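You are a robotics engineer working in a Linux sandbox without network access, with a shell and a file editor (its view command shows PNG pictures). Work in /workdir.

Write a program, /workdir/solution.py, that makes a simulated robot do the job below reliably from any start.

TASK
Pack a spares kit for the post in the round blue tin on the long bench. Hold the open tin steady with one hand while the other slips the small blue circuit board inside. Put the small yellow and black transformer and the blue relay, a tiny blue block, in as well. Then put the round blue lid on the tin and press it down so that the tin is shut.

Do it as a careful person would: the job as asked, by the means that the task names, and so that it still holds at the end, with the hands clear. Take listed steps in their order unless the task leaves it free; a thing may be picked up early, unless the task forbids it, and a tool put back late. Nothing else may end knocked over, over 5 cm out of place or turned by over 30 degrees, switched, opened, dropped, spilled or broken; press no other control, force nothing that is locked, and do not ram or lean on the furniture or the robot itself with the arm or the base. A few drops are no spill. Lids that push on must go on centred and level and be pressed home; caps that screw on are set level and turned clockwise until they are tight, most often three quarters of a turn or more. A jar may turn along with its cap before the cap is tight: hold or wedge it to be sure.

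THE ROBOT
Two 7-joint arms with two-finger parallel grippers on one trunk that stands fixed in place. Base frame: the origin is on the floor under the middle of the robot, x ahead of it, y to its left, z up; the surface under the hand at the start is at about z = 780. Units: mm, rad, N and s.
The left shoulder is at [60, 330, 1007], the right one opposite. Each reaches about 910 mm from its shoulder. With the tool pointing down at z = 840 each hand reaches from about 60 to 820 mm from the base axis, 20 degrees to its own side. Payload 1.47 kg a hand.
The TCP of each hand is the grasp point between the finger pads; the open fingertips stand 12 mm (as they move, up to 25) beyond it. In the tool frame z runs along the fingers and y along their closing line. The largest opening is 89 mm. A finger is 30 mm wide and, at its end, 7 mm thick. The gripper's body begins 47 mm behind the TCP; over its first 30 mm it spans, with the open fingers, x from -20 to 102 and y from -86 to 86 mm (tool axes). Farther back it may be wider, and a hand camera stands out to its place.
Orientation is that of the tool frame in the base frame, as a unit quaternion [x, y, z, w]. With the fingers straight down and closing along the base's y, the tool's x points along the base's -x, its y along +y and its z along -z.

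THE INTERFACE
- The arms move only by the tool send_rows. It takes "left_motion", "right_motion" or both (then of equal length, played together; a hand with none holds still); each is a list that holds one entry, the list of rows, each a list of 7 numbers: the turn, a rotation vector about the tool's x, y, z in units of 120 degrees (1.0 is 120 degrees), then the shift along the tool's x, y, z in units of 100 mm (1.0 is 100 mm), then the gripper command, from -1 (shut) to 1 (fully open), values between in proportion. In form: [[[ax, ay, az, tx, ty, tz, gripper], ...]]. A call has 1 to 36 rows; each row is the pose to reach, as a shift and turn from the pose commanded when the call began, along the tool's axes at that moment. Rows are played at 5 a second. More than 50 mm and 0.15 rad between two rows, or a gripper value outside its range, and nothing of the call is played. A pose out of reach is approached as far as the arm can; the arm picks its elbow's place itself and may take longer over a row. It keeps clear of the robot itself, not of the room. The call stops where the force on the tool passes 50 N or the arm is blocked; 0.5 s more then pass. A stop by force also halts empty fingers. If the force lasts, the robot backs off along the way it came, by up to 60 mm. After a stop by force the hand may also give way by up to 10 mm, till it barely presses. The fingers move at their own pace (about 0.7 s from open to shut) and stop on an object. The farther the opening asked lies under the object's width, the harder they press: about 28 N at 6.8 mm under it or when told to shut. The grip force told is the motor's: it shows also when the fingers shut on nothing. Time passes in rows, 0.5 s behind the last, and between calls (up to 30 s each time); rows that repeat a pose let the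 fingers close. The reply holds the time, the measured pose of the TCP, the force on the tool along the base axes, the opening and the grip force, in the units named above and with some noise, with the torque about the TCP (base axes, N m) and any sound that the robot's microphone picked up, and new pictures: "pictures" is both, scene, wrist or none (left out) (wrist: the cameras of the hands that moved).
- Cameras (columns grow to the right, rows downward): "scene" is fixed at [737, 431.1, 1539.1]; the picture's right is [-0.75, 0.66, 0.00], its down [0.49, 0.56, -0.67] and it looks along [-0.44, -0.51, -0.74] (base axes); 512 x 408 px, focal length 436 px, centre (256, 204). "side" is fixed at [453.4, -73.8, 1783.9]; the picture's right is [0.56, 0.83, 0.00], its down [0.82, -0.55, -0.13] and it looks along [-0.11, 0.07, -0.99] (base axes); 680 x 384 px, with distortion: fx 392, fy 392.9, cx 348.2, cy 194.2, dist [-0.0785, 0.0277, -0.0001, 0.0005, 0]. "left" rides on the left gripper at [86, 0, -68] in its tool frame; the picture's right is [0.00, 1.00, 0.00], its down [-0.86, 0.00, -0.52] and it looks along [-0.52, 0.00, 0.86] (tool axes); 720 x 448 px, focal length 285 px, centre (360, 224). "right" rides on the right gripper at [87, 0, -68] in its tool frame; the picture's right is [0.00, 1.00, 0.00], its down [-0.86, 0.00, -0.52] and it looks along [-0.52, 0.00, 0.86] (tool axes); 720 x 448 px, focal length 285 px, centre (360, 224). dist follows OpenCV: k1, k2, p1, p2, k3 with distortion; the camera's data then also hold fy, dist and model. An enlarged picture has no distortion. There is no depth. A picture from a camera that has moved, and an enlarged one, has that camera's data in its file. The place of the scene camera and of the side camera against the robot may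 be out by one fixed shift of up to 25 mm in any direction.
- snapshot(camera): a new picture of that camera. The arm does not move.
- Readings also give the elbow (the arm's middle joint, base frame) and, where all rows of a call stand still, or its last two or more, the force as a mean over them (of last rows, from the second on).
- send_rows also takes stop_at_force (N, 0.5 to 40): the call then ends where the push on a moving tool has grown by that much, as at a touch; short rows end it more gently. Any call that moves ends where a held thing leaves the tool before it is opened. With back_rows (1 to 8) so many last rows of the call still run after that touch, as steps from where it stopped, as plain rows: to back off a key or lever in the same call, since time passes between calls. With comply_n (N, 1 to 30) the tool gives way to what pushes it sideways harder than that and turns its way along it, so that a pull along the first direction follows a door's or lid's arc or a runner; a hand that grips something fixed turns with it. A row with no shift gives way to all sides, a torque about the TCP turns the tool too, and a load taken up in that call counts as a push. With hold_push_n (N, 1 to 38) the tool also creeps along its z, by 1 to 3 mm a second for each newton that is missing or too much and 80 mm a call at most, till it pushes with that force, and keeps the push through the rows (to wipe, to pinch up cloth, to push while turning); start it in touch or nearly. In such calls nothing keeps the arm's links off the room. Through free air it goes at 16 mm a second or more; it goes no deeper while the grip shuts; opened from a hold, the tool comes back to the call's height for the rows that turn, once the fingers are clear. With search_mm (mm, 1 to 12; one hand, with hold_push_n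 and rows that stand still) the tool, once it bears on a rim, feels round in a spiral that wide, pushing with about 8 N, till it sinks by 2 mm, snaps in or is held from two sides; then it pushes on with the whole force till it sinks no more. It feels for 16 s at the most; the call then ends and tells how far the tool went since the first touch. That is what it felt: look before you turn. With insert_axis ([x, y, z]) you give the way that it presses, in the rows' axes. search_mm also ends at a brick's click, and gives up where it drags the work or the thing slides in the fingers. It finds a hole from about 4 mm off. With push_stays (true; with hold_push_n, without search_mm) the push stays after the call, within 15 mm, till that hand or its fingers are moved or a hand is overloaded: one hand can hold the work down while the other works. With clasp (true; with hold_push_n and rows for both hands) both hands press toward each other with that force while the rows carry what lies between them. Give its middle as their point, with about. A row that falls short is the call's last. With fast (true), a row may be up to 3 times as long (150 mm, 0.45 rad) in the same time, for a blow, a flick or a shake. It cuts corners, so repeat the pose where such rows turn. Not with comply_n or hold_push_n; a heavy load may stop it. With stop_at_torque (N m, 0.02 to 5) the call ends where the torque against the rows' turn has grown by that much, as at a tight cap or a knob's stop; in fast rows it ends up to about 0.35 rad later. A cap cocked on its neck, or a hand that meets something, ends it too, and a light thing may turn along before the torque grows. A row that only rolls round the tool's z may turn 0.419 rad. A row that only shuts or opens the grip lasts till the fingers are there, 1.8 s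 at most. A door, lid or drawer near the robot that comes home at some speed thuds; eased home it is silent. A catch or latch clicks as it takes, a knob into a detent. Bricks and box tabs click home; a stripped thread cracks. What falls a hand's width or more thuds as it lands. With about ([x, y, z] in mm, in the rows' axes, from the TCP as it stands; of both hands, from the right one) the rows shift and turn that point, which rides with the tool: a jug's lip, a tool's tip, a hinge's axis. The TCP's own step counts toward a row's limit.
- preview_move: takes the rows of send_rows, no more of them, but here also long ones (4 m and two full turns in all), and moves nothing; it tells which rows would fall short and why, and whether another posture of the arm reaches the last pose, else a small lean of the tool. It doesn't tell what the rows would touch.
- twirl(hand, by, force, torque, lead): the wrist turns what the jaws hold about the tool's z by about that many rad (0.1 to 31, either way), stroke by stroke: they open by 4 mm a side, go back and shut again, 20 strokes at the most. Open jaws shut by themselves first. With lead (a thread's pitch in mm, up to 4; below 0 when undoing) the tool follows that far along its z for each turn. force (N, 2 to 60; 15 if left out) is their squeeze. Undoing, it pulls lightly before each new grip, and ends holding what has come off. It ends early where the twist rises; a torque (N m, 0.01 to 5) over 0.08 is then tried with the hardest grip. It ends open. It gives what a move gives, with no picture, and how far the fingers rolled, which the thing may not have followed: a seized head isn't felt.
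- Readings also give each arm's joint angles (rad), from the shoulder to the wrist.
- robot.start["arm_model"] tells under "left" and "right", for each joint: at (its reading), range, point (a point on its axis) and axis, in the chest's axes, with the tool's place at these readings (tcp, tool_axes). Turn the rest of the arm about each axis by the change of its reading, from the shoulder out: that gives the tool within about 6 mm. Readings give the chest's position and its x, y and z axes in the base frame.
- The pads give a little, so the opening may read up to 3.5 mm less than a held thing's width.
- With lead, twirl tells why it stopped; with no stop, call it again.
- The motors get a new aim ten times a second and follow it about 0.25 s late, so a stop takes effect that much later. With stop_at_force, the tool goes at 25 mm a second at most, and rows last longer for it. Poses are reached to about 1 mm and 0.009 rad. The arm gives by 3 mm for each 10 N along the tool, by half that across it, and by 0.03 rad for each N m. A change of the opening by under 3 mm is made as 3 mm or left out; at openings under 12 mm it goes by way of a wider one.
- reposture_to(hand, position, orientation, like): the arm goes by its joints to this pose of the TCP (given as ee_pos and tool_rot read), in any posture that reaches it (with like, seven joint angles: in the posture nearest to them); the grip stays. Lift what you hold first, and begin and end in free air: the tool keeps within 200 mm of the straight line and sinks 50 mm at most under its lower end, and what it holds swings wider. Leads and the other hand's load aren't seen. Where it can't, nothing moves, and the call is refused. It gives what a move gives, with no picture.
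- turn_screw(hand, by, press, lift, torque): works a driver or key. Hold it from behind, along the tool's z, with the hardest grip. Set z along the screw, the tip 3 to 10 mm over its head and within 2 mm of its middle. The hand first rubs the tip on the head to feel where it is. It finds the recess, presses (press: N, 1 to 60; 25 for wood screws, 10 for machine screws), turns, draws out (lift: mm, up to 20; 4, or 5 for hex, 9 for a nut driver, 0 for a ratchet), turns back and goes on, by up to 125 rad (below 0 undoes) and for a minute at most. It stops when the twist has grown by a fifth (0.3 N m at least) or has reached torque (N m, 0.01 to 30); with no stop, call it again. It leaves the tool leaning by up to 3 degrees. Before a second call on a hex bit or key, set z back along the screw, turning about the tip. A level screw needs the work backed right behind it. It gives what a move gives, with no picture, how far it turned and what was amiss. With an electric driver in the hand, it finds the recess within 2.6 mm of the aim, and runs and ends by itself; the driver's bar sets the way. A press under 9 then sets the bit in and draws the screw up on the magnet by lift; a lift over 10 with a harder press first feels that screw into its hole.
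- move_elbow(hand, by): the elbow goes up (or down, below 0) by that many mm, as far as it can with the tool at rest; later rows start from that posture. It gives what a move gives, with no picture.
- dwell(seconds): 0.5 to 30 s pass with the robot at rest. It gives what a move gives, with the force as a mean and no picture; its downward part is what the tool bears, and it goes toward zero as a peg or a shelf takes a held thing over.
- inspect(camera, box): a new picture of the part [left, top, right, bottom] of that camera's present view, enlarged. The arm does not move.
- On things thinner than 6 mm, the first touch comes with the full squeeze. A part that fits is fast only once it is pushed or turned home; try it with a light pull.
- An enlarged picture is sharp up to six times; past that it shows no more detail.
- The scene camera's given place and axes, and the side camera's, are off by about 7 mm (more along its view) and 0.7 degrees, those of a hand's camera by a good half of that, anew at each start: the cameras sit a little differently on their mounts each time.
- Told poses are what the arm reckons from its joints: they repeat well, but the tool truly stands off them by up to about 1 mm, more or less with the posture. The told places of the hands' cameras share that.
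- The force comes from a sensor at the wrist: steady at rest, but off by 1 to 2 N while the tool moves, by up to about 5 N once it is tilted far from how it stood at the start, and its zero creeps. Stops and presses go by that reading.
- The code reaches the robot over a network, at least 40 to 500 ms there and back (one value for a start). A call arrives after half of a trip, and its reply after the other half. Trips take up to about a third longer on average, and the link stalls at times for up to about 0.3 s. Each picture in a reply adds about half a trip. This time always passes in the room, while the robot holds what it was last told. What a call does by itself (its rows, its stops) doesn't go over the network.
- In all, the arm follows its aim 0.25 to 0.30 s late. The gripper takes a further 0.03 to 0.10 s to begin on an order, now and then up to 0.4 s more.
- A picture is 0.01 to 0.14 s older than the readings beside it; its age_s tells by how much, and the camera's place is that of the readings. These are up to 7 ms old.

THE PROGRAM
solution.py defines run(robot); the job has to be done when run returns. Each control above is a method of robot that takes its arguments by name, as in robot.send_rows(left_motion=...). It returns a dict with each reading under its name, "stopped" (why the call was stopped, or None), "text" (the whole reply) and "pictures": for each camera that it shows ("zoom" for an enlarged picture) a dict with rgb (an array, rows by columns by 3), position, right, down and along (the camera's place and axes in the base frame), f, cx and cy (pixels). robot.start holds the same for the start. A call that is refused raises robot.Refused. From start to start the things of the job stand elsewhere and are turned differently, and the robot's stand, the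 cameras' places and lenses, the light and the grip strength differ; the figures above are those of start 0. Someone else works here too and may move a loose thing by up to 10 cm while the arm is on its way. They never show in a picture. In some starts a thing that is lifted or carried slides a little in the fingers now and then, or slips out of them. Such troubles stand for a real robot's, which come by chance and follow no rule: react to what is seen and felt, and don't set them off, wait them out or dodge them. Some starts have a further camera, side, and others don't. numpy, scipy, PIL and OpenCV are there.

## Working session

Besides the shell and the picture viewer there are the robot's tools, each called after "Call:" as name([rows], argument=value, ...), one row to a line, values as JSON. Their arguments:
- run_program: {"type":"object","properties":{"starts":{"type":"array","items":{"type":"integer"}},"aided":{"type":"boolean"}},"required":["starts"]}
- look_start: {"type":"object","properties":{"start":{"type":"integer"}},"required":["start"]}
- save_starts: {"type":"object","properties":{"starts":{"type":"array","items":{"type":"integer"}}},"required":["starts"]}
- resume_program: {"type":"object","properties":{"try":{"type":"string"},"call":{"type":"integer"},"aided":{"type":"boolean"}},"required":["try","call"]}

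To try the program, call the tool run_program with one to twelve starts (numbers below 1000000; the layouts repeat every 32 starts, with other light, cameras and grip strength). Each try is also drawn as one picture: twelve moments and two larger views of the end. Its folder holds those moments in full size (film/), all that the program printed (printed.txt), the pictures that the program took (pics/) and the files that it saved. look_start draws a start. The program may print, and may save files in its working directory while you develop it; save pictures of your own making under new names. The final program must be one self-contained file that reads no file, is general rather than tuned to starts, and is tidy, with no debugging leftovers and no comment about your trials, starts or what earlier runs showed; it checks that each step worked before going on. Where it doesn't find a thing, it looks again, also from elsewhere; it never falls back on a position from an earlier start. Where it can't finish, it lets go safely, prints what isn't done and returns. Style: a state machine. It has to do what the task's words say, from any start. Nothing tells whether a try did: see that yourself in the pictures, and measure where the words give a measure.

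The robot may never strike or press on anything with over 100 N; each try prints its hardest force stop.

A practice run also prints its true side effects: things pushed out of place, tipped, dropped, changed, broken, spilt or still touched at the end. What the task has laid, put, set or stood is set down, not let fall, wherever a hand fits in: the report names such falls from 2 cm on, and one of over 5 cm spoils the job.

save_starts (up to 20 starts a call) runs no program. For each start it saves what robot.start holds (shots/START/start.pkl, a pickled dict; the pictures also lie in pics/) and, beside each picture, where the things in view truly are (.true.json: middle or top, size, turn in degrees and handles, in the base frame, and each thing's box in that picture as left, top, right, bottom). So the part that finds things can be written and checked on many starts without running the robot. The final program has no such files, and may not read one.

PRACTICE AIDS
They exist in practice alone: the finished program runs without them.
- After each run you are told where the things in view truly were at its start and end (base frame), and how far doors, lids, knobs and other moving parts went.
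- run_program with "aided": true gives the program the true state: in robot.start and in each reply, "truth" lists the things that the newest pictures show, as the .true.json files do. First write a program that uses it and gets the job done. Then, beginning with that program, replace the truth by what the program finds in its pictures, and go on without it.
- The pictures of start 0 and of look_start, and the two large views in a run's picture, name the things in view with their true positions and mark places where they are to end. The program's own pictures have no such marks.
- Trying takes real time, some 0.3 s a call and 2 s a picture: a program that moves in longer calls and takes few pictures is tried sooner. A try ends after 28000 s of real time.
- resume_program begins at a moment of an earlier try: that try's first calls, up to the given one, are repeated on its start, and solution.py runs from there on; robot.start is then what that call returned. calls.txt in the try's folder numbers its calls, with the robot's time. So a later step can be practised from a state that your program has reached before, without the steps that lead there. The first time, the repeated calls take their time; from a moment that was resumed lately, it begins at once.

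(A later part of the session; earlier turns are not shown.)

```bash
cd /workdir && cat src/c_parts.py src/d_plan.py
```

```text
def solid(x, y, z, bevel=0.0):
    """Corner points of a box with these ranges, its edges cut back by the bevel."""
    corners = box_corners((x, y, z))
    inward = np.sign(corners.mean(0) - corners) * bevel
    return np.concatenate([corners + inward * (1 - axis) for axis in np.eye(3)]) if bevel else corners


def drum(xy, radius, low, high):
    return np.concatenate([ring(xy, radius, low, 48), ring(xy, radius, high, 48)])


# Each part as convex solids about its middle, with whether a solid has the part's colour:
# first its base, then what stands on that.
BOARD_FITTINGS = [((-39, -5), (21, 28)), ((5, 39), (21, 28)), ((-46, -10), (0, 12)), ((0, 16), (-8, 8)),
                  ((-10, 20), (-26, -18)), ((28, 40), (-20, -8))]
PART_MODEL = {
    "board": [(solid((-50, 50), (-30, 30), (-2, -1)), True)]
             + [(solid(x, y, (-1, 1)), False) for x, y in BOARD_FITTINGS],
    "transformer": [(solid((-21, 21), (-17, 17), (-15, -12)), False),
                    (solid((-16, 16), (-16.5, -2), (-9, 12), 3.5), True),
                    (solid((-21, 21), (-5.5, 5.5), (-12, 15)), False),
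                    (solid((-16, 16), (2, 16.5), (-9, 12), 3.5), True)],
    "relay": [(solid((-14, 14), (-8, 8), (-10, 10)), True)],
    "pot": [(drum((0, 0), 37, -50, 50), True)]}
UPRIGHT, ON_SIDE, ON_END, ON_BACK = np.eye(3), turn([np.pi / 2, 0, 0]), turn([0, np.pi / 2, 0]), turn([np.pi, 0, 0])
TOPPLED = {"board": (ON_BACK,), "transformer": (ON_SIDE, ON_END, ON_BACK), "relay": (ON_SIDE, ON_END)}
TOPPLED_ODDS = 0.95             # a toppled pose has to fit clearly better than the upright one


@dataclass
class Part:
    name: str
    xy: np.ndarray
    yaw: float
    base: float                 # height of what it lies on
    rest: np.ndarray            # which of its sides it lies on
    match: float = 0.0          # how well its outline fits the picture, up to 1
    seen: float = 0.0           # the share of it that was in plain view

    @property
    def size(self):
        return np.abs(self.rest @ PART_SIZE[self.name])

    @property
    def centre(self):
        return at(self.xy, self.base + self.size[2] / 2)

    def corners(self, margin=0.0):
        half = self.size / 2 + margin
        return self.centre + box_corners(np.column_stack([-half, half])) @ turn([0, 0, self.yaw]).T

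    def solids_from(self, eye):
        """Its solids in the base frame, the hindmost first."""
        axes = turn([0, 0, self.yaw]) @ self.rest
        eye = (eye - self.centre) @ axes
        base, *others = PART_MODEL[self.name]
        others.sort(key=lambda other: -abs(other[0][:, 1].mean() - eye[1]))
        solids = [base, *others] if eye[2] > base[0][:, 2].max() else [*others, base]
        return [(self.centre + corners @ axes.T, coloured) for corners, coloured in solids]


def paint(image, pixels, value):
    hull = cv2.convexHull(np.round(np.clip(pixels, -4000, 4000) * 16).astype(np.int32))
    cv2.fillConvexPoly(image, hull, value, cv2.LINE_8, 4)


def part_colour(view, name):
    """The part's colour as a picture, and by how much it has to stand out from its surroundings."""
    return {"board": (view.vivid_blue, 0.04), "relay": (view.vivid_blue, 0.075)}.get(name, (view.yellow, 0.24))


def fit_part(view, known, part):
    """Slide and turn a part's outline over its colour near where `part` lies; `known` marks the pixels that count."""
    colour, contrast = part_colour(view, part.name)
    reach, z = np.hypot(*part.size[:2]) / 2, part.centre[2]
    step = max(0.7, reach / 45)
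    rim, slack = round(4 / step), round(0.5 * reach / step)
    half = round((reach + part.size[2] * 0.7) / step) + rim
    cells, border = 2 * half + 1, slack + 6
    patch, plain = view.plan([colour, known], z, part.xy - step * (half + border), (cells + 2 * border,) * 2, step)
    plain = (plain > 0.99).astype(np.float32)
    if plain.sum() < 100:
        return part
    patch = cv2.morphologyEx(patch, cv2.MORPH_CLOSE, round_kernel(round(2.2 / step)))
    evidence = np.clip((patch - np.median(patch[plain > 0]) - contrast) * 2.5 / contrast, -1, 1) * plain

    def best_shift(trial, slack):
        inside = np.zeros((2 * cells, 2 * cells), np.uint8)
        for corners, coloured in trial.solids_from(view.position):
            flat = view.on_plane(view.project(corners), z) - trial.xy
            paint(inside, (2 * (flat / step + half) + 0.5)[:, ::-1], 255 * coloured)
        inside = cv2.resize(inside, (cells, cells), interpolation=cv2.INTER_AREA).astype(np.float32) / 255
        around = cv2.dilate(inside, round_kernel(rim)) - inside
        inside, around = inside / max(inside.sum(), 1), around / max(around.sum(), 1)
        first = np.round((trial.xy - part.xy) / step).astype(int) + border - slack
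        window = tuple(slice(start, start + cells + 2 * slack) for start in first)
        scores = cv2.matchTemplate(evidence[window], (inside - around) / 2, cv2.TM_CCORR)
        row, column = np.unravel_index(np.argmax(scores), scores.shape)
        return replace(trial, xy=trial.xy + step * (np.array([row, column]) - slack), match=float(scores[row, column]),
                       seen=float(np.sum(inside * plain[window][row:row + cells, column:column + cells])))

    best, two_fold = part, part.name != "board" and part.rest is UPRIGHT
    for turns, shift in ((np.arange(0, 180 if two_fold else 360, 12), slack),
                         (np.arange(-8, 9, 4), 4), (np.arange(-3, 4, 1.5), 2)):
        best = max((best_shift(replace(best, yaw=best.yaw + angle), shift) for angle in np.radians(turns)),
                   key=lambda trial: trial.match)
    return best


def colour_patches(view, mask, z, bridge):
    """Middles and areas of a mask's patches on a level plane, with gaps of `bridge` closed."""
    step = SEARCH_STEP / 2
    plan = view.plan([mask.astype(np.float32)], z, SEARCH_CORNER, [2 * cells for cells in SEARCH_SHAPE], step)[0]
    plan = cv2.morphologyEx((plan > 0.5).astype(np.uint8), cv2.MORPH_CLOSE, round_kernel(round(bridge / 2 / step)))
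    _, _, stats, middles = cv2.connectedComponentsWithStats(plan)
    return np.array(SEARCH_CORNER) + step * middles[1:, ::-1], stats[1:, cv2.CC_STAT_AREA] * step ** 2


def find_part(view, name, known, base=BENCH, rests=(UPRIGHT,)):
    """The best match for a part lying at this height, among the patches of its colour and about its size."""
    colour, contrast = part_colour(view, name)
    length, width, height = PART_SIZE[name]
    middles, areas = colour_patches(view, (colour > max(contrast, 0.075)) & (known > 0), base + height / 2,
                                    {"board": 8, "transformer": 16}.get(name, 3))
    misfit = np.abs(np.log(areas / (length * width)))
    fits = [fit_part(view, known, Part(name, middles[index], 0.0, base, rest))
            for index in np.argsort(misfit)[:5] if misfit[index] < 1.6 for rest in rests]
    fits = [part if part.rest is UPRIGHT else replace(part, match=TOPPLED_ODDS * part.match) for part in fits]
    return max(fits, key=lambda part: part.match, default=None)


# ------------------------------------------------------------------- planning

ROLL_LIMIT = np.radians(160)
HOLD_HEIGHT, HOLD_OPENING = RIM + 3.0, 30.0
WORK_MIDDLE = np.array([550.0, 0.0])
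WORK_BOUNDS = np.array([800.0, 370.0])      # beyond this x and y stand the wall and tall equipment
HOVER = RIM + 55.0              # an empty hand clears everything on the bench at this height
OVER_ALL = RIM + 135.0          # and at this one also a lid that leans on the tin


def reach_margin(side, position, angles):
    """How much farther the arm could stretch at this pose; below zero it is out of reach."""
    if abs(wrap(angles[0] - azimuth(side, position))) > ROLL_LIMIT:
        return -100.0
    down = tool_axes(*angles)[:, 2]
    wrist = position - 247.0 * down - SHOULDER[side]
    height = wrist @ down
    return 642.0 - float(np.hypot(height, np.linalg.norm(wrist - height * down) - 76.0))


def within_reach(side, position, angles):
    """The pose drawn in toward the shoulder as far as it takes to reach it."""
    position = np.array(position, float)
    for _ in range(4):
        position[:2] += heading(azimuth(side, position)) * min(reach_margin(side, position, angles) - 5.0, 0.0)
    return position


def viewpoint(side, position, yaw):
    """The upright pose nearest to this one that the arm can take, as position and angles."""
    ahead = azimuth(side, position)
    angles = np.array([ahead + np.clip(wrap(yaw - ahead), -0.98 * ROLL_LIMIT, 0.98 * ROLL_LIMIT), 0.0, 0.0])
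    return within_reach(side, position, angles), angles


def underside(box, spacing=8.0):
    x, y = (np.linspace(low, high, int(np.ceil((high - low) / spacing)) + 1) for low, high in box[:2])
    return np.array([[a, b, box[2][1]] for a in x for b in y])


@cache
def hand_points(gap):
    fingers, body = hand_boxes(gap)
    return np.concatenate([underside(box) for box in fingers] + [underside(box, 16.0) for box in body])


@dataclass
class Obstacle:
    """A rounded rectangle that stands up to `top`; a hollow one fills everything outside it."""
    xy: np.ndarray
    top: float
    radius: float = 0.0
    half: tuple = (0.0, 0.0)
    yaw: float = 0.0
    hollow: bool = False

    def clearance(self, points):
        """The room that these points keep coming straight down; height is surer and counts more."""
        beyond = np.abs((points[..., :2] - self.xy) @ turn([0, 0, self.yaw])[:2, :2]) - self.half
        distance = np.linalg.norm(np.maximum(beyond, 0), axis=-1) + np.minimum(beyond.max(-1), 0) - self.radius
        return np.maximum(-distance if self.hollow else distance, 2.5 * (points[..., 2] - self.top)).min(-1)


def part_obstacle(part):
    if part.name == "pot":
        return Obstacle(part.xy, part.base + part.size[2], part.size[0] / 2 + 4)
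    pins = 5.0 if part.name == "relay" else 0.0
    return Obstacle(part.xy, part.base + part.size[2], 0.0, (part.size[0] / 2 + pins, part.size[1] / 2), part.yaw)


def hand_obstacles(position, yaw, gap):
    fingers, body = hand_boxes(gap)
    return [Obstacle((position + tool_axes(yaw) @ np.mean(box, 1))[:2], position[2] - box[2][0], 0.0,
                     tuple(np.ptp(box[:2], axis=1) / 2), yaw) for box in fingers + body]


def clearance(points, obstacles):
    return np.min([obstacle.clearance(points) for obstacle in obstacles] + [np.full(points.shape[:-2], 99.0)], 0)


@dataclass
class Grasp:
    side: str
    position: np.ndarray
    angles: np.ndarray
    opening: float
    width: float
    load: np.ndarray            # points of the held thing's underside, in the tool frame
    score: float = 0.0
    room: float = 0.0           # least clearance of the open hand on its way down
    awkward: bool = False       # too far off centre or too tilted to set the part in the tin

    @property
    def hang(self):
        """How far the load hangs below the TCP."""
        return float(-(self.load @ tool_axes(*self.angles)[2]).min())

    @property
    def reach_gain(self):
        """How much farther down the fingertips reach once they have closed on the thing."""
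        return tip_length(self.width) - tip_length(self.opening)

    def resembles(self, other):
        return (self.side == other.side and np.linalg.norm(self.position - other.position) < 6
                and np.abs(wrap(self.angles - other.angles)).max() < 0.15)

    def points(self, gap):
        return np.concatenate([hand_points(gap), self.load])


def plan_grasp(side, part, obstacles, failed=()):
    """The way of taking a part that leaves the hand most room and hasn't failed; None if it is out of reach."""
    thin = part.name == "board"                                 # its edge is taken right down on the bench
    lifts = [0.0] if thin else [0.4 * part.size[2], 0.2 * part.size[2]]
    overhang = 7.0 if part.name == "transformer" else 0.0       # lets it go nearer to the tin's wall
    bottom = part.centre + underside([(-half, half) for half in part.size / 2 * [1, 1, -1]]) @ turn([0, 0, part.yaw]).T
    options = []
    for quarter, pitch, slide in product(range(4), np.radians([0, 12, 24]), range(-35, 36, 7)):
        length, width = part.size[quarter % 2], part.size[1 - quarter % 2]
        if width > OPEN - 15 or abs(slide) > 0.36 * length:
            continue
        angles = np.array([part.yaw + quarter * np.pi / 2, pitch, 0.0])
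        axes = tool_axes(*angles)
        for lift, spare in product(lifts, (20, 14, 9)):
            tips = at(part.xy + slide * heading(angles[0]), part.base + max(lift, 15 * np.sin(pitch) + 2 * (not thin)))
            position = tips - tip_length(width) * axes[:, 2]
            if reach_margin(side, at(position, HOVER), angles) < 0:
                continue
            grasp = Grasp(side, position, angles, width + spare, width, (bottom - position) @ axes,
                          awkward=pitch > 0 or abs(slide) > 10)
            lowest = position - thin * grasp.reach_gain * UP
            hand = lowest + hand_points(grasp.opening) @ axes.T
            grasp.room = float(clearance(hand, obstacles))
            grasp.score = (min(grasp.room, 12.0) / 2 + min(grasp.room, spare / 2) - 0.1 * abs(abs(slide) - overhang)
                           - 10 * pitch - 5 * grasp.awkward - 4 * (width > length) - 0.5 * (lift != lifts[0])
                           - 0.5 * abs(wrap(angles[0] - azimuth(side, position)))
                           - 0.2 * max((hand[:, :2] - WORK_BOUNDS).max(), 0.0)
                           - 4 * sum(map(grasp.resembles, failed)))
            options.append(grasp)
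    return max(options, key=lambda grasp: grasp.score, default=None)


def knob_grasp(side, centre, axis, yaw):
    """The lid's knob, taken along the lid's axis."""
    height = LID_TOP + 3.0 + tip_length(KNOB_WIDTH)
    angles = tool_angles(tilt_onto(axis) @ tool_axes(yaw))
    return Grasp(side, centre + height * axis, angles, 50.0, KNOB_WIDTH, ring((0, 0), LID_RADIUS, height, 24))


def plan_shift(grasp, obstacles, goal=WORK_MIDDLE):
    """Tool position for setting a held thing down in the open, a little way off and near the goal."""
    shifts = np.array([at(distance * heading(angle), 0) for distance in (30, 60, 90, 120)
                       for angle in np.radians(np.arange(0, 360, 20))])
    positions = grasp.position + shifts
    room = clearance(positions[:, None] + grasp.points(grasp.opening) @ tool_axes(*grasp.angles).T, obstacles)
    upright = [azimuth(grasp.side, grasp.position), 0.0, 0.0]
    reach = np.array([reach_margin(grasp.side, at(position, HOVER), upright) for position in positions])
    astray = np.linalg.norm(positions[:, :2] - goal, axis=1)
    return positions[np.argmax(np.minimum(room, 35.0) + np.minimum(reach, 25.0) - 0.1 * astray)]


def plan_hold(side, tin, obstacles, keep_from):
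    """Where on the rim a hand pinches the tin's wall: on its own side and away from `keep_from`."""
    between = heading(azimuth(side, tin)) - heading(azimuth(OTHER[side], tin))
    own_side = np.arctan2(-between[1], -between[0])
    best = None
    for swing, camera in product(np.radians(np.arange(-60, 61, 6)), (np.pi / 2, -np.pi / 2)):
        position = at(tin + WALL_RADIUS * heading(own_side + swing), HOLD_HEIGHT)
        angles = np.array([own_side + swing + camera, 0.0, 0.0])
        points = position + hand_points(HOLD_OPENING) @ tool_axes(*angles).T
        apart = np.linalg.norm(points[:, :2] - keep_from, axis=1).min()
        score = min(clearance(points, obstacles), 15.0) + 0.1 * min(apart, 190.0) - 6 * abs(swing)
        if reach_margin(side, at(position, HOVER), angles) > 0 and (best is None or score > best.score):
            best = Grasp(side, position, angles, HOLD_OPENING, 5.0, np.zeros((1, 3)), score)
    return best


def plan_setting(grasp, tin, obstacles):
    """Tool pose for setting a held part on the tin's floor, off the middle so as to leave room."""
    obstacles = obstacles + [Obstacle(tin, RIM, TIN_INNER, hollow=True)]
    points = grasp.points(grasp.width + RELEASE)
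    shifts = np.array([[x, y, 0.0] for x in range(-56, 57, 4) for y in (-8, -4, 0, 4, 8)])
    middle = at(tin, TIN_FLOOR + grasp.hang)
    best = (-np.inf, None, None)
    for swing in np.radians(np.arange(-150, 151, 10)):
        angles = np.array([azimuth(grasp.side, tin) + swing, 0.0, 0.0])
        axes = tool_axes(*angles)
        positions = middle + shifts @ axes.T
        room = clearance(positions[:, None] + points @ axes.T, obstacles)
        outward = np.linalg.norm(shifts[:, :2] + grasp.load[:, :2].mean(0), axis=1)
        scores = np.minimum(room, 8.0) + 0.05 * np.minimum(room, 20.0) + 0.05 * outward - 0.2 * abs(swing)
        for index in np.argsort(-scores)[:8]:
            if scores[index] > best[0] and reach_margin(grasp.side, positions[index] + 150 * UP, angles) > 0:
                best = (scores[index], positions[index], angles)
    return best[1:]
```

```bash
cd /workdir && cat src/e_arm.py
```

```text
# --------------------------------------------------------------------- motion

PARK = {"left": np.array([270.0, 330.0, 1100.0]), "right": np.array([260.0, -480.0, 1100.0])}
ELBOW_PLAY = 50.0


class Setback(Exception):
    """A step didn't work; the message says how, and the cost how much patience that uses up."""

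    def __init__(self, message, cost=1.0):
        super().__init__(message)
        self.cost = cost


class Link:
    """Passes calls on to the robot and listens to the sounds in its replies."""

    def __init__(self, robot):
        self.robot = robot
        self.snapped = False            # whether the lid was last heard to snap on rather than pop off

    def call(self, control, **arguments):
        try:
            reply = getattr(self.robot, control)(**arguments)
        except self.robot.Refused as refusal:
            raise Setback(f"{control} was refused: {refusal}") from refusal
        for sound in re.findall(r"snap|pop", str(reply.get("heard", ""))):
            self.snapped = sound == "snap"
        return reply


class Arm:
    """One arm with its hand and camera.  A pose is a position followed by the angles of `tool_axes`."""

    def __init__(self, link, side):
        self.link, self.side = link, side
        self.mount = np.zeros(6)
        self.held = None                # the grasp with which it carries something
        self._read(link.robot.start)
        self.aim = np.append(self.position, self.angles)    # the commanded pose, from which rows count
        self.opening = self.gap

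    def _read(self, reply):
        self.position = np.array(reply[f"{self.side}_ee_pos"], float)
        self.axes = Rotation.from_quat(reply[f"{self.side}_tool_rot"]).as_matrix()
        self.force = np.array(reply[f"{self.side}_force"], float)
        self.gap = float(reply[f"{self.side}_finger_gap"])
        self.angles = tool_angles(self.axes)
        wrist = azimuth(self.side, self.position) + SIDE[self.side] * reply[f"{self.side}_joint angles"][6]
        self.angles[0] = wrist + wrap(self.angles[0] - wrist)
        self.elbow = np.array(reply[f"{self.side}_elbow"], float) - SHOULDER[self.side]
        return reply

    def look(self):
        picture = self.link.call("snapshot", camera=self.side)["pictures"][self.side]
        return View(picture, self.mount, self.position, self.axes, self.gap)

    def rest(self):
        """Stand still for a moment; returns the upward force on the tool."""
        self._read(self.link.call("dwell", seconds=0.5))
        return self.force[2]

    def play(self, poses, touch=None, loaded=False):
        """Run through poses.  Returns whether a force of `touch` ended that early.

        The commanded pose is not told, so it is reckoned along, and drawn toward
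        the measured one unless the arm is `loaded` and gives.
        """
        for first in range(0, len(poses), 20):
            batch, frame = poses[first:first + 20], tool_axes(*self.aim[3:])
            rows = [[*Rotation.from_matrix(frame.T @ tool_axes(*pose[3:])).as_rotvec() / np.radians(120),
                     *(pose[:3] - self.aim[:3]) @ frame / 100, np.clip(2 * self.opening / OPEN - 1, -1, 1)]
                    for pose in batch]
            request = {f"{self.side}_motion": [np.array(rows).tolist()], **({"stop_at_force": touch} if touch else {})}
            stopped = self._read(self.link.call("send_rows", **request))["stopped"]
            miss = np.append(self.position - batch[-1][:3], wrap(self.angles - batch[-1][3:]))
            kept = 0.0 if stopped else 1.0 if loaded else 0.7 * (np.linalg.norm(miss[:3]) < 2.5)
            self.aim = np.append(self.position, self.angles) - kept * miss
            if self.held and self.gap < self.held.width / 2:
                raise Setback("it slipped out of the fingers")
            if stopped and "left the tool" in stopped:
                return self.move(poses[-1][:3], poses[-1][3:], 10.0, touch)
            if stopped and touch:
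                return True
            if stopped:
                raise Setback(f"the {self.side} arm was stopped: {stopped}")
        return False

    def move(self, position, angles=None, pace=40.0, touch=None):
        """Go in a straight line, `pace` mm a row.  Returns whether a touch ended the move."""
        goal = np.append(position, self.aim[3:] if angles is None else angles)
        if angles is not None:
            ahead = azimuth(self.side, position)
            goal[3] = ahead + wrap(goal[3] - ahead)
        way = goal - self.aim
        count = int(max(np.linalg.norm(way[:3]) / pace, np.abs(way[3:]).sum() / 0.13)) + 1
        touched = self.play(np.linspace(self.aim, goal, count + 1)[1:], touch)
        if not touched and np.linalg.norm(position - self.position) > 12:
            raise Setback(f"the {self.side} arm fell short")
        return touched

    def nudge(self, up):
        """Move the commanded pose up or down while the hand may be bearing on something."""
        self.play(np.linspace(self.aim, self.aim + [0, 0, up, 0, 0, 0], int(abs(up) / 2) + 2)[1:], loaded=True)

    def rise(self, height):
        if self.aim[2] < height - 3:
            self.move(at(self.aim, height), pace=20.0)

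    def travel(self, position, angles, opening=None):
        """Go to a pose above the things on the bench, first rising clear of them."""
        self.rise(self.safe_height)
        if opening is not None:
            self.opening = opening
        self.move(position, angles, 30.0 if self.held else 40.0)
        self.raise_elbow()
        if np.linalg.norm(position - self.position) > 2.5:
            self.move(position, angles)

    def raise_elbow(self):
        """Bring back up an elbow that has sagged outward, before the forearm can reach anything beside the arm."""
        outward = heading(azimuth(self.side, self.position) + SIDE[self.side] * np.pi / 2)
        if self.elbow[:2] @ outward > ELBOW_PLAY:
            self._read(self.link.call("move_elbow", hand=self.side, by=300))
            self.aim = np.append(self.position, self.angles)

    @property
    def safe_height(self):
        return HOVER + (self.held.hang - 15.0 if self.held else 0.0)

    def lower(self, position, angles, touch=4.0):
        """Come straight down, ready to stop at a touch.  Returns whether there was one."""
        return self.move(position, angles, 5.0, touch)

    def feel_down(self, expected, angles, touch=3.0):
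        """Come down gently on what should be met at the expected position; returns how much higher it was."""
        if not self.lower(expected + 8 * UP, angles):
            self.move(expected - 7 * UP, angles, 1.2, touch)
        return self.position[2] - expected[2]

    def set_fingers(self, opening):
        self.opening = opening
        self.play([self.aim] * 3, loaded=True)

    def let_go(self):
        self.held = None
        self.set_fingers(min(self.gap + RELEASE, OPEN))

    def park(self):
        if np.linalg.norm(PARK[self.side] - self.position) > 10:
            self.rise(HOVER)
            if reach_margin(self.side, at(self.aim, OVER_ALL), self.aim[3:]) > 0:
                self.rise(OVER_ALL)
            self.travel(PARK[self.side], [0.0, 0.0, 0.0], OPEN)
```

```bash
cd /workdir && sed -n 1,330p src/f_job.py
```

```text
# -------------------------------------------------------------- state machine

PACKING_ORDER = ("board", "transformer", "relay")
GOOD_MATCH = {"board": 0.41, "transformer": 0.53, "relay": 0.56, "pot": 0.55}
# Places to look from (x, y to the arm's own side, z) and the camera's side in degrees.
OUTLOOKS = [((420, 150, 1120), 180), ((580, 100, 1080), 0), ((450, 230, 1100), -90), ((600, 160, 1020), 90),
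            ((330, 60, 1080), 0), ((560, 0, 1000), -100)]
LOOK_HEIGHT = RIM + 105.0       # from here a camera sees the tin's whole rim and floor
HOOK_TILT, HOOK_LEAD, HOOK_DEPTH, HOOK_PULL = np.radians(6), 7.0, 6.0, 5.0
FIRM_PRESS, HARDEST_PRESS = 15.0, 45.0
MOST_SETBACKS = 14


class Job:
    """Each state is a method that does one step, checks it and returns the next state."""

    def __init__(self, robot):
        self.link = Link(robot)
        self.arms = {side: Arm(self.link, side) for side in SIDE}
        self.worker = None              # the arm that handles the lid
        self.calibrated = set()
        self.tin = self.lid = None      # their middles
        self.lid_home = None            # where the lid lay on the bench
        self.loose = {}                 # parts on the bench and the pot, by name
        self.packed = {}                # parts in the tin, placed relative to its middle
        self.tumbled = set()            # parts that may lie on another side
        self.failed = []                # grasps that didn't work
        self.task = None                # name of what is being moved
        self.grasp = self.hold = None
        self.pressed = self.shut = False
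        self.setbacks = 0

    def run(self):
        state = self.start
        while state:
            try:
                state = state()
            except Setback as trouble:
                self.setbacks += trouble.cost
                print(f"{state.__name__} ({self.task}): {trouble}")
                if state == self.finish and self.setbacks > 1.5 * MOST_SETBACKS:
                    break
                state = self.recover if self.setbacks <= MOST_SETBACKS else self.finish
        self.report()

    def report(self):
        undone = [f"the {name} is not in the tin" for name in PACKING_ORDER if name not in self.packed]
        undone += [] if self.shut else ["the tin is not shut"]
        print("Not done: " + "; ".join(undone) + "." if undone else "The kit is packed and the tin is shut.")

    # ---- what is known about the bench

    @property
    def due(self):
        return next((name for name in PACKING_ORDER if name not in self.packed), "lid")

    def rests(self, name):
        return (UPRIGHT,) + (TOPPLED[name] if name in self.tumbled else ())

    def bench_pixels(self, view):
        known = view.clear.copy()
        if self.tin is not None:
            paint(known, view.project(drum(self.tin, TIN_RADIUS + 3, BENCH, RIM + 2)), 0.0)
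        if self.lid is not None:
            paint(known, view.project(drum(self.lid, LID_RADIUS + 3, BENCH, BENCH + 16)), 0.0)
        return known

    def observe(self, view):
        """Bring up to date whatever a view shows; returns the names of what was seen."""
        seen = set()
        tin, lid = None if self.hold else find_tin(view), find_lid(view)
        if tin:
            self.tin = tin.xy
            seen.add("tin")
        if lid is not None:
            self.lid = self.lid_home = lid
            seen.add("lid")
        known = self.bench_pixels(view)
        for name in ("pot",) + tuple(name for name in PACKING_ORDER if name not in self.packed):
            old, new = self.loose.get(name), find_part(view, name, known, BENCH, self.rests(name))
            if new and new.match > GOOD_MATCH[name]:
                gone = old and np.all(view.sample(known, view.project(old.corners())) > 0.5)
                if not old or gone or new.match > old.match or np.linalg.norm(new.xy - old.xy) < 25:
                    self.loose[name] = new
                    seen.add(name)
                paint(known, view.project(new.corners(1.0)), 0.0)
            elif old and name == "pot":
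                paint(known, view.project(old.corners(3.0)), 0.0)
        return seen

    def search(self, *names):
        """Look from one place after another until these things have been seen."""
        missing = set(names)
        for (place, yaw), side in product(OUTLOOKS, SIDE):
            arm = self.arms[side]
            self.make_room(arm)
            arm.travel(*viewpoint(side, np.multiply(place, [1, SIDE[side], 1]), np.radians(yaw) * SIDE[side]), OPEN)
            missing -= self.observe(arm.look())
            if not missing:
                return
            self.tumbled |= missing & set(PACKING_ORDER)
        raise Setback("could not find the " + " and the ".join(sorted(missing)), cost=MOST_SETBACKS / 3)

    def obstacles(self, without=None):
        things = [part_obstacle(part) for name, part in self.loose.items() if name != without]
        if without != "tin" and self.tin is not None:
            things.append(Obstacle(self.tin, RIM, TIN_RADIUS))
        if without != "lid" and self.lid is not None:
            things += [Obstacle(self.lid, BENCH + LID_TOP, LID_RADIUS),
                       Obstacle(self.lid, BENCH + KNOB_TOP, KNOB_WIDTH / 2)]
        return things

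    def holder_obstacles(self):
        return hand_obstacles(self.hold.position, self.hold.angles[0], self.hold.width) if self.hold else []

    def make_room(self, arm):
        """Park the other hand, unless it is holding the tin."""
        if not self.hold:
            self.arms[OTHER[arm.side]].park()

    def look_at_tin(self, arm, swing=0.0, height=LOOK_HEIGHT):
        """Look into the tin from above, following it if it has been moved.  Returns the view and the rim."""
        for attempt in range(3):
            yaw = azimuth(arm.side, self.tin) + (swing if attempt < 2 else swing / 2 + 1.0)
            arm.travel(*viewpoint(arm.side, at(self.tin, height + 40 * (attempt == 2)), yaw))
            view = arm.look()
            rim = find_tin(view)
            if rim:
                moved, self.tin = np.linalg.norm(rim.xy - self.tin), rim.xy
                if moved < 30 or attempt == 2:
                    return view, rim
        self.tin = None
        raise Setback("the tin is not where it was")

    @staticmethod
    def look_down(arm, xy, swing):
        """A view of a place from high up, with the camera well to one side of it."""
        yaw = azimuth(arm.side, xy) + swing
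        arm.travel(*viewpoint(arm.side, at(xy + 30 * heading(yaw), OVER_ALL + 70), yaw))
        return arm.look()

    def contents(self, view, names, carried=None):
        """Which of these parts the view shows inside the tin."""
        known = np.zeros_like(view.clear)
        paint(known, view.project(ring(self.tin, TIN_INNER, RIM)), 1.0)
        known *= view.clear
        if carried is not None:
            paint(known, view.project(carried), 0.0)
        found = {}
        for name in names:
            part = find_part(view, name, known, TIN_FLOOR, (UPRIGHT,) + TOPPLED[name])
            if part and part.match > 0.8 * GOOD_MATCH[name] and np.linalg.norm(part.xy - self.tin) < TIN_INNER:
                found[name] = replace(part, xy=part.xy - self.tin)
                paint(known, view.project(part.corners()), 0.0)
        return found

    # ---- getting ready

    def start(self):
        for arm in self.arms.values():
            self.observe(arm.look())
        return self.choose

    def choose(self):
        """Go on with the first thing that isn't done."""
        if self.tin is None:
            self.search("tin")
        if len(self.calibrated) < 2:
            return self.calibrate
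        self.task = self.due
        if self.task == "lid":
            return self.pick_lid
        if self.task not in self.loose:
            self.search(self.task)
        return self.plan_part

    def calibrate(self):
        """Find how a camera sits on its mount from views of the rim, and test that on one more."""
        arm = self.arms[next(side for side in SIDE if side not in self.calibrated)]
        self.task = f"{arm.side} camera"
        self.make_room(arm)
        arm.opening = OPEN
        sense = np.sign(wrap(arm.angles[0] - azimuth(arm.side, arm.position))) or 1.0
        views, rims = zip(*[self.look_at_tin(arm, sense * np.radians(swing), RIM + height)
                            for swing, height in ((110, 135), (0, 135), (-110, 135), (-55, 65))])
        mount, middle, scatter = solve_mount(views, rims)
        if scatter > 0.7:
            raise Setback("the views of the tin disagree")
        arm.mount = mount
        if np.linalg.norm(self.look_at_tin(arm)[1].xy - middle) > 2.5:
            raise Setback("the tin moved while it was measured")
        self.calibrated.add(arm.side)
        arm.travel(*viewpoint(arm.side, [540, 120 * SIDE[arm.side], 1080], 0.0))
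        self.observe(arm.look())
        return self.choose

    # ---- the parts

    def best_grasp(self, name):
        """Which hand takes a part and how, with room for the other to hold the tin if it is the board."""
        part, options = self.loose[name], []
        for side in SIDE:
            obstacles = self.obstacles(name)
            merit = 0.3 * min(reach_margin(side, at(self.tin, HOVER + 20), [azimuth(side, self.tin), 0, 0]), 0.0)
            if name == "board":
                hold = plan_hold(OTHER[side], self.tin, self.obstacles("tin"), part.xy)
                if not hold:
                    continue
                obstacles += hand_obstacles(hold.position, hold.angles[0], hold.width)
                line = np.linspace(SHOULDER[side][:2], part.xy, 40)
                merit += 0.05 * min(np.linalg.norm(line - hold.position[:2], axis=1).min(), 220.0)
            grasp = plan_grasp(side, part, obstacles, self.failed)
            if grasp:
                options.append((merit + grasp.score + 0.003 * reach_margin(side, grasp.position, grasp.angles), grasp))
        return max(options, key=lambda option: option[0])[1] if options else None

    def plan_part(self):
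        """Choose the grasp; where another part hems this one in, that one is moved aside first."""
        self.grasp = self.best_grasp(self.task)
        if not self.grasp:
            del self.loose[self.task]
            raise Setback("it is out of reach")
        if self.grasp.room < 2.0:
            for name in set(self.loose) & set(PACKING_ORDER) - {self.task}:
                near = part_obstacle(self.loose[name]).clearance(self.loose[self.task].corners()) < 40
                grasp = near and self.best_grasp(name)
                if grasp and grasp.room > self.grasp.room + 1.0:
                    self.task, self.grasp = name, grasp
                    break
        return self.hold_tin if self.task == "board" and not self.grasp.awkward else self.pick_part

    def hold_tin(self):
        """Pinch the tin's wall with the free hand, and see where that has drawn the tin."""
        arm = self.arms[OTHER[self.grasp.side]]
        self.make_room(arm)
        self.observe(self.look_at_tin(arm)[0])
        hold = plan_hold(arm.side, self.tin, self.obstacles("tin"), self.loose["board"].xy)
        if not hold:
            raise Setback("the tin is out of reach")
        arm.travel(at(hold.position, HOVER), hold.angles, hold.opening)
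        if arm.lower(hold.position, hold.angles):
            raise Setback("a finger met something above the rim")
        arm.set_fingers(0.0)
        self.hold = hold
        self.check_hold()
        return self.pick_part

    def check_hold(self):
        holder = self.arms[self.hold.side]
        holder.rest()
        if not 1.0 < holder.gap < 9.0:
            raise Setback("the tin's wall is not between the fingers")
        middle = find_held_tin(holder.look(), self.tin)
        if middle is None:
            raise Setback("the tin is not held where it should be")
        self.tin = middle

    def pick_part(self):
        """Look from above the part, come down round it, look again, and close if it still lies there."""
        arm, name = self.arms[self.grasp.side], self.task
        self.make_room(arm)
        for _ in range(5):
            before = self.grasp
            if not self.sight(arm, name):
                del self.loose[name]
                raise Setback("it is not where it was seen")
            part = self.loose[name]
            grasp = plan_grasp(arm.side, part, self.obstacles(name) + self.holder_obstacles(), self.failed)
            if not grasp:
                raise Setback("it is out of this hand's reach")
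            self.grasp = grasp
            if np.linalg.norm(grasp.position - before.position) > 20:
                continue
            blocked = self.reach_round(arm, grasp, name == "board")
            self.observe(arm.look())
            if np.linalg.norm(self.loose[name].xy - part.xy) < 6:
                self.close_on(arm, grasp, blocked)
                del self.loose[name]
                ready = name == self.due and not grasp.awkward and (self.hold or name != "board")
                return self.place_part if ready else self.shift_part
        raise Setback("it keeps showing somewhere else")

    def sight(self, arm, name):
        """Look for a part from above its grasp; a toppled one may show its colour only from a flank."""
        part = self.loose[name]
        poses = [(at(self.grasp.position, HOVER), self.grasp.angles)]
        for flank in () if part.rest is UPRIGHT else (part.yaw + np.pi / 2, part.yaw - np.pi / 2):
            poses.append(viewpoint(arm.side, at(part.xy + 70 * heading(flank), HOVER), flank))
        for pose in poses:
            arm.travel(*pose, OPEN)
            if name in self.observe(arm.look()):
                return True
        return False

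    @staticmethod
    def reach_round(arm, grasp, thin=False):
        """Come down to a grasp; for a thin edge, feel for the bench.  Returns whether something was in the way."""
        arm.travel(at(grasp.position, HOVER), grasp.angles, grasp.opening)
        if not thin:
            return arm.lower(grasp.position, grasp.angles) and arm.position[2] > grasp.position[2] + 3
        higher = arm.feel_down(grasp.position - grasp.reach_gain * UP, grasp.angles)
        arm.nudge(grasp.reach_gain - 0.5)
        return higher > 4

    def close_on(self, arm, grasp, blocked):
        if not blocked:
            arm.set_fingers(max(grasp.width - 11, 0.0))
        widths = [width for width in PART_SIZE.get(self.task, [grasp.width]) if width - 6 < arm.gap < width + 7]
        if blocked or not widths or arm.gap < arm.opening + 2:
            self.failed.append(grasp)
            arm.set_fingers(grasp.opening)
            raise Setback("a finger met something on the way down" if blocked else "the fingers did not close on it")
        grasp.width = min(widths, key=lambda width: abs(width - arm.gap - 1))
        arm.held, arm.opening = grasp, 0.0

    def shift_part(self):
        """Set the part down in the open, where it is easy to take."""
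        arm = self.arms[self.grasp.side]
        self.grasp.position = plan_shift(self.grasp, self.obstacles() + self.holder_obstacles())
        self.put_back(arm)
        self.observe(arm.look())
        self.release_tin()
        return self.choose

    def place_part(self):
        arm, grasp = self.arms[self.grasp.side], self.grasp
        arm.rise(arm.safe_height)
        if self.hold:
```

```bash
cd /workdir && sed -n 330,700p src/f_job.py; cat dev/hook.py; cat k3.py dev/k3.py 2>/dev/null
```

```text
        if self.hold:
            self.check_hold()
        else:
            view, _ = self.look_at_tin(arm)
            carried = arm.position + np.concatenate([grasp.load * 1.2, grasp.load * [1.3, 1.3, -0.3]]) @ arm.axes.T
            self.packed.update(self.contents(view, list(self.packed), carried))
        inside = [part_obstacle(replace(part, xy=part.xy + self.tin)) for part in self.packed.values()]
        position, angles = plan_setting(grasp, self.tin, inside + self.holder_obstacles())
        if position is None:
            raise Setback("the tin is out of this hand's reach")
        above = at(position, arm.safe_height)
        if self.hold:
            away = at(0.8 * (self.tin - self.hold.position[:2]), 0)
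            arm.travel(within_reach(arm.side, above + away, angles), angles)
        arm.travel(above, angles)
        if arm.feel_down(position, angles) > 18:
            raise Setback("it met something above the tin's floor")
        arm.let_go()
        arm.rise(HOVER + 10)
        if self.hold:
            arm.move(within_reach(arm.side, arm.position + away, angles))
            self.release_tin()
        return self.check_part

    def release_tin(self):
        if self.hold:
            holder, self.hold = self.arms[self.hold.side], None
            holder.set_fingers(HOLD_OPENING)
            holder.park()

    def check_part(self):
        arm = self.arms[self.grasp.side]
        arm.opening = OPEN
        for swing in (0.0, 1.6, -1.6):
            view, _ = self.look_at_tin(arm, swing)
            self.packed.update(self.contents(view, [*self.packed, self.task]))
            if self.task in self.packed:
                return self.choose
        raise Setback("it does not show in the tin")

    # ---- the lid

    def call_lid_arm(self, *places):
        """Put to work the arm that best reaches all these places."""
        def least_reach(side):
            return min(reach_margin(side, at(xy, HOVER + 30), [azimuth(side, xy), 0, 0]) for xy in places)

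        self.worker = self.arms[max(SIDE, key=least_reach)]
        self.make_room(self.worker)
        self.worker.opening = OPEN
        return self.worker

    def pick_lid(self):
        if self.lid is None:
            self.search("lid")
        arm = self.call_lid_arm(self.lid, self.tin)
        self.look_at_tin(arm)
        yaw = azimuth(arm.side, self.tin)
        for _ in range(3):
            arm.travel(*viewpoint(arm.side, at(self.lid, HOVER + 20), yaw))
            before, found = self.lid, find_lid(arm.look())
            if found is None:
                raise Setback("it is not where it was seen")
            self.lid = self.lid_home = found
            if np.linalg.norm(found - before) < 25:
                break
        self.grasp = knob_grasp(arm.side, at(self.lid, BENCH), UP, yaw)
        self.close_on(arm, self.grasp, self.reach_round(arm, self.grasp))
        return self.fit_lid

    @staticmethod
    def lid_in_hand(arm):
        """The middle of the held lid's lower edge and its axis, in the tool frame."""
        middle = arm.held.load.mean(0)
        centre, axis, support = trace_lid([arm.look()], arm.position + arm.axes @ middle)
        return ((centre - arm.position) @ arm.axes, axis @ arm.axes) if support > 0.15 else (middle, -UP)

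    def fit_lid(self):
        """Hook the tilted lid's low edge over the wall, draw it against the wall, level it and lower it."""
        arm, angles = self.worker, self.grasp.angles
        self.pressed = False
        arm.travel(at(self.tin, arm.safe_height), angles)
        middle, axis = self.lid_in_hand(arm)
        level = tilt_onto(tool_axes(*angles) @ axis).T @ tool_axes(*angles)
        low_side = at(heading(angles[0] - np.pi / 2), 0)

        def pose(lead, height, tilt):
            tilted = turn(np.cross(UP, low_side) * tilt)
            low_point = at(self.tin, RIM + height) + (lead + LID_RADIUS) * low_side
            return np.append(low_point - tilted @ (LID_RADIUS * low_side + level @ middle), tool_angles(tilted @ level))

        def sweep(start, end, count):
            return [pose(*values) for values in np.linspace(start, end, count + 1)[1:]]

        poised, dipped = (HOOK_LEAD, 14.0, HOOK_TILT), (HOOK_LEAD, -HOOK_DEPTH, HOOK_TILT)
        hooked, levelled = (-HOOK_PULL, -HOOK_DEPTH, HOOK_TILT), (-HOOK_PULL, -HOOK_DEPTH, 0.0)
        eased = (1.5 - HOOK_PULL, -HOOK_DEPTH - 2, 0.0)
        seated = pose(eased[0], LID_SEAT - RIM, 0.0)
        touched = (arm.lower(*np.split(pose(*poised), 2)) or arm.play(sweep(poised, dipped, 8), 4.0)
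                   or arm.play(sweep(dipped, hooked, 6), 10.0)
                   or arm.play(sweep(hooked, levelled, 7) + [pose(*eased)], 10.0)
                   or arm.move(seated[:3] - 6 * UP, seated[3:], 1.0, 4.0))
        if not self.link.snapped and (not touched or arm.position[2] > seated[2] + 8):
            raise Setback("it did not go over the rim")
        self.lid = (arm.position + arm.axes @ middle)[:2]
        arm.held = None
        arm.set_fingers(45.0)
        return self.press_lid

    def press_lid(self):
        """Press on the knob with shut fingertips, harder and harder until the lid snaps home."""
        arm, angles = self.worker, [azimuth(self.worker.side, self.lid), 0.0, 0.0]
        knob = at(self.lid, LID_SEAT + KNOB_TOP + tip_length(0.0))
        arm.travel(knob + 16 * UP, angles)
        arm.set_fingers(0.0)
        unloaded = arm.rest()
        self.pressed = True
        if abs(arm.feel_down(knob, angles)) > 5:
            raise Setback("the knob is not at the height of a seated lid")
        touch = arm.aim[2]
        for _ in range(12):
            missing = (FIRM_PRESS if self.link.snapped else HARDEST_PRESS) - (arm.rest() - unloaded)
            if missing < 1.5:
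                break
            arm.nudge(-0.3 * min(missing, 12.0))
        arm.nudge(touch + 5 - arm.aim[2])
        if not self.link.snapped:
            raise Setback("it did not snap home")
        return self.check_lid

    def check_lid(self):
        """See from two sides how the lid lies, and go on from there."""
        arm = self.call_lid_arm(self.lid)
        for _ in range(3):
            views = [self.look_down(arm, self.lid, swing) for swing in (1.2, -1.2)]
            centre, axis, support = find_tilted_lid(views)
            if support < 0.3:
                self.search("lid")
                continue
            moved, self.lid = np.linalg.norm(centre[:2] - self.lid), centre[:2]
            if moved < 50:
                break
        else:
            raise Setback("it does not show clearly")
        level = slope(axis) < np.radians(3)
        if self.link.snapped or level and abs(centre[2] - LID_SEAT) < 5 and not self.pressed:
            self.shut = self.pressed and self.link.snapped
            return self.finish if self.shut else self.press_lid
        if level and abs(centre[2] - BENCH) < 7:
            return self.choose
        self.grasp = knob_grasp(arm.side, centre, axis, azimuth(arm.side, centre))
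        return self.shift_lid

    def shift_lid(self):
        """Take a lid that lies askew off the tin and lay it on the bench again."""
        arm, grasp = self.worker, self.grasp
        start = grasp.position - 50 * tool_axes(*grasp.angles)[:, 2]
        arm.travel(at(start, OVER_ALL + 40), grasp.angles, grasp.opening)
        self.close_on(arm, grasp, arm.lower(start, grasp.angles) or arm.lower(grasp.position, grasp.angles))
        height = arm.safe_height
        arm.held = knob_grasp(arm.side, at(self.lid_home, BENCH), UP, azimuth(arm.side, self.lid_home))
        arm.held.position = plan_shift(arm.held, self.obstacles("lid"), self.lid_home)
        arm.rise(height)
        arm.move(at(arm.aim, height), arm.held.angles)
        self.put_back(arm)
        self.lid = arm.position[:2]
        return self.check_lid

    # ---- setbacks and the end

    @staticmethod
    def put_back(arm):
        """Set down on the bench what a hand carries, at the place of its grasp."""
        grasp = arm.held
        arm.travel(at(grasp.position, arm.safe_height), grasp.angles)
        arm.feel_down(grasp.position, grasp.angles)
        arm.let_go()
        arm.rise(max(HOVER, arm.aim[2] + 30))

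    def free_hands(self):
        for arm in self.arms.values():
            if self.hold and arm.side == self.hold.side:
                continue
            if arm.held:
                if arm.gap > arm.held.width / 2:
                    self.put_back(arm)
                arm.held = None
                if self.task == "lid":
                    self.lid = arm.position[:2]
            arm.park()
        self.release_tin()

    def recover(self):
        """Let go of everything and see afresh where things are."""
        self.free_hands()
        if self.task == "lid" and self.lid is not None:
            return self.check_lid
        self.search("tin")
        if self.task in PACKING_ORDER and self.task not in self.packed:
            self.tumbled.add(self.task)
            arm = self.arms["right" if self.tin[1] < 0 else "left"]
            self.make_room(arm)
            view, _ = self.look_at_tin(arm)
            self.packed.update(self.contents(view, [*self.packed, self.task]))
        return self.choose

    def finish(self):
        self.free_hands()
        return None


def run(robot):
    Job(robot).run()


# ======== dev hook
import pickle as _pk, time as _tm, traceback as _tb
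np.set_printoptions(precision=1,suppress=True,linewidth=220)
class _Proxy:
    def __init__(s,r): s._r=r; s.log=[]; s.T={}; s.f=open('dbg.txt','w'); s.state=''; s.job=None; s.n=0; s.st=dict(r.start); s._t(r.start)
    def _t(s,r):
        for t in r.get('truth') or []:
            if t['centre'][2]!=806 or t['centre'][1]>-450: s.T[t['name']]=t
    def say(s,*a): print(*a,file=s.f,flush=True)
    def __getattr__(s,k):
        a=getattr(s._r,k)
        if k in('start','Refused'): return a
        def call(**kw):
            r0=a(**kw); s._t(r0); s.n+=1; s.st.pop('heard',0); s.st.pop('stopped',0); s.st.update(r0); r=s.st
            hs=[h for h in SIDE if h+'_motion' in kw or h in(kw.get('camera'),kw.get('hand'))] or [s.job.grasp.side if s.job.grasp else 'left']
            h=hs[0]; ang=np.degrees(tool_angles(Rotation.from_quat(r[h+'_tool_rot']).as_matrix()))
            s.say(f"{s.n:3d} {r['clock']:.1f} {k[:5]} {h[0]} n{len(kw.get(h+'_motion',[[]])[0])} f{kw.get('stop_at_force')} p{np.array(r[h+'_ee_pos'])} a{ang} F{np.array(r[h+'_force'])} g{r[h+'_finger_gap']}",('ELBOW',np.array(r[h+'_joint angles'])[:3],r[h+'_elbow']) if k=='move_elbow' else '',r.get('heard',''),r.get('stopped') or '')
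            if k=='snapshot':
                s.log.append(dict(tag=s.state,n=s.n,cam=h,pic=r['pictures'][h],mount=s.job.arms[h].mount.copy(),st={k:v for k,v in r.items() if k not in('pictures','arm_model')}))
                if r.get('truth'): s.say('      truth',[(t['name'][:7],t['centre'],t['yaw'],t['tilt']) for t in r['truth'] if t['name'] in('timing board','transformer','relay','biscuit tin','lid') and t['centre'][1]>-450])
            return r0
        return call
def run(robot):
    p=_Proxy(robot); job=p.job=Job(p); g=globals()
    def wrapstate(name):
        f=getattr(job,name)
        def w(*a,**k):
            p.state=name; p.say('==',name,job.task)
            try: return f(*a,**k)
            except Setback as e: p.say('!! SETBACK',e); raise
        w.__name__=name; setattr(job,name,w)
    for n in 'start choose calibrate plan_board hold_tin plan_part pick_part shift_part place_part check_part pick_lid fit_lid press_lid check_lid shift_lid recover finish'.split():
        if hasattr(job,n): wrapstate(n)
    def short(x):
        if isinstance(x,Part): return f"{x.name} {x.xy} yaw{np.degrees(x.yaw)%360:.0f} m{x.match:.2f} s{x.seen:.2f} size{x.size}"
        if isinstance(x,Rim): return f"{x.xy} s{x.support:.2f}"
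        if isinstance(x,float): return f'{x:.2f}'
        if isinstance(x,Grasp): return f"{x.side} {x.position} {np.degrees(x.angles)} op{x.opening} w{x.width} sc{x.score:.1f} room{x.room:.1f} awk{x.awkward}"
        if isinstance(x,tuple): return ' '.join(short(y) for y in x)
        if isinstance(x,np.ndarray): return np.array2string(x,precision=3 if np.abs(x).max()<=1 else 1)
        return str(x)
    def trace(name):
        f=g[name]
        def w(*a,**k):
            r=f(*a,**k)
            if r is not None: p.say('      ',name,short(r))
            return r
        g[name]=w
    for n in 'find_tin find_held_tin find_lid find_part find_tilted_lid solve_mount plan_grasp plan_hold plan_setting plan_shift'.split(): trace(n)
    lih=job.lid_in_hand
    def lih2(arm):
        r=lih(arm); p.say('       lid_in_hand',short(r)); return r
    job.lid_in_hand=lih2
    if 'EXTRA' in g: g['EXTRA'](job,p)
    try: job.run()
    except Exception: _tb.print_exc(); p.say(_tb.format_exc())
    _pk.dump(p.log,open('log.pkl','wb'))

# experiment: let each part fall a few times on its way to the tin, to exercise the recovery
MOST_SETBACKS=20
def EXTRA(job,p):
    rng=np.random.default_rng(int(abs(job.arms['left'].position[0]*10))+SEED)
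    left={'board':3,'transformer':2,'relay':2}
    place=job.place_part
    def place_part():
        if not left[job.task]: return place()
        left[job.task]-=1
        arm=job.arms[job.grasp.side]; arm.rise(arm.safe_height)
        way=arm.position[:2]-job.tin; far=np.linalg.norm(way); way/=far
        d=min(far,rng.uniform(85,135) if rng.random()<.7 else rng.uniform(135,220))
        arm.travel(at(job.tin+d*way,arm.safe_height),job.grasp.angles)
        p.say('== DROP',d); arm.opening=OPEN; h=arm.held; arm.held=None; arm.play([arm.aim]*3); arm.set_fingers(0); arm.held=h
        raise Setback('test drop',0.01)
    job.place_part=place_part
SEED=0
```

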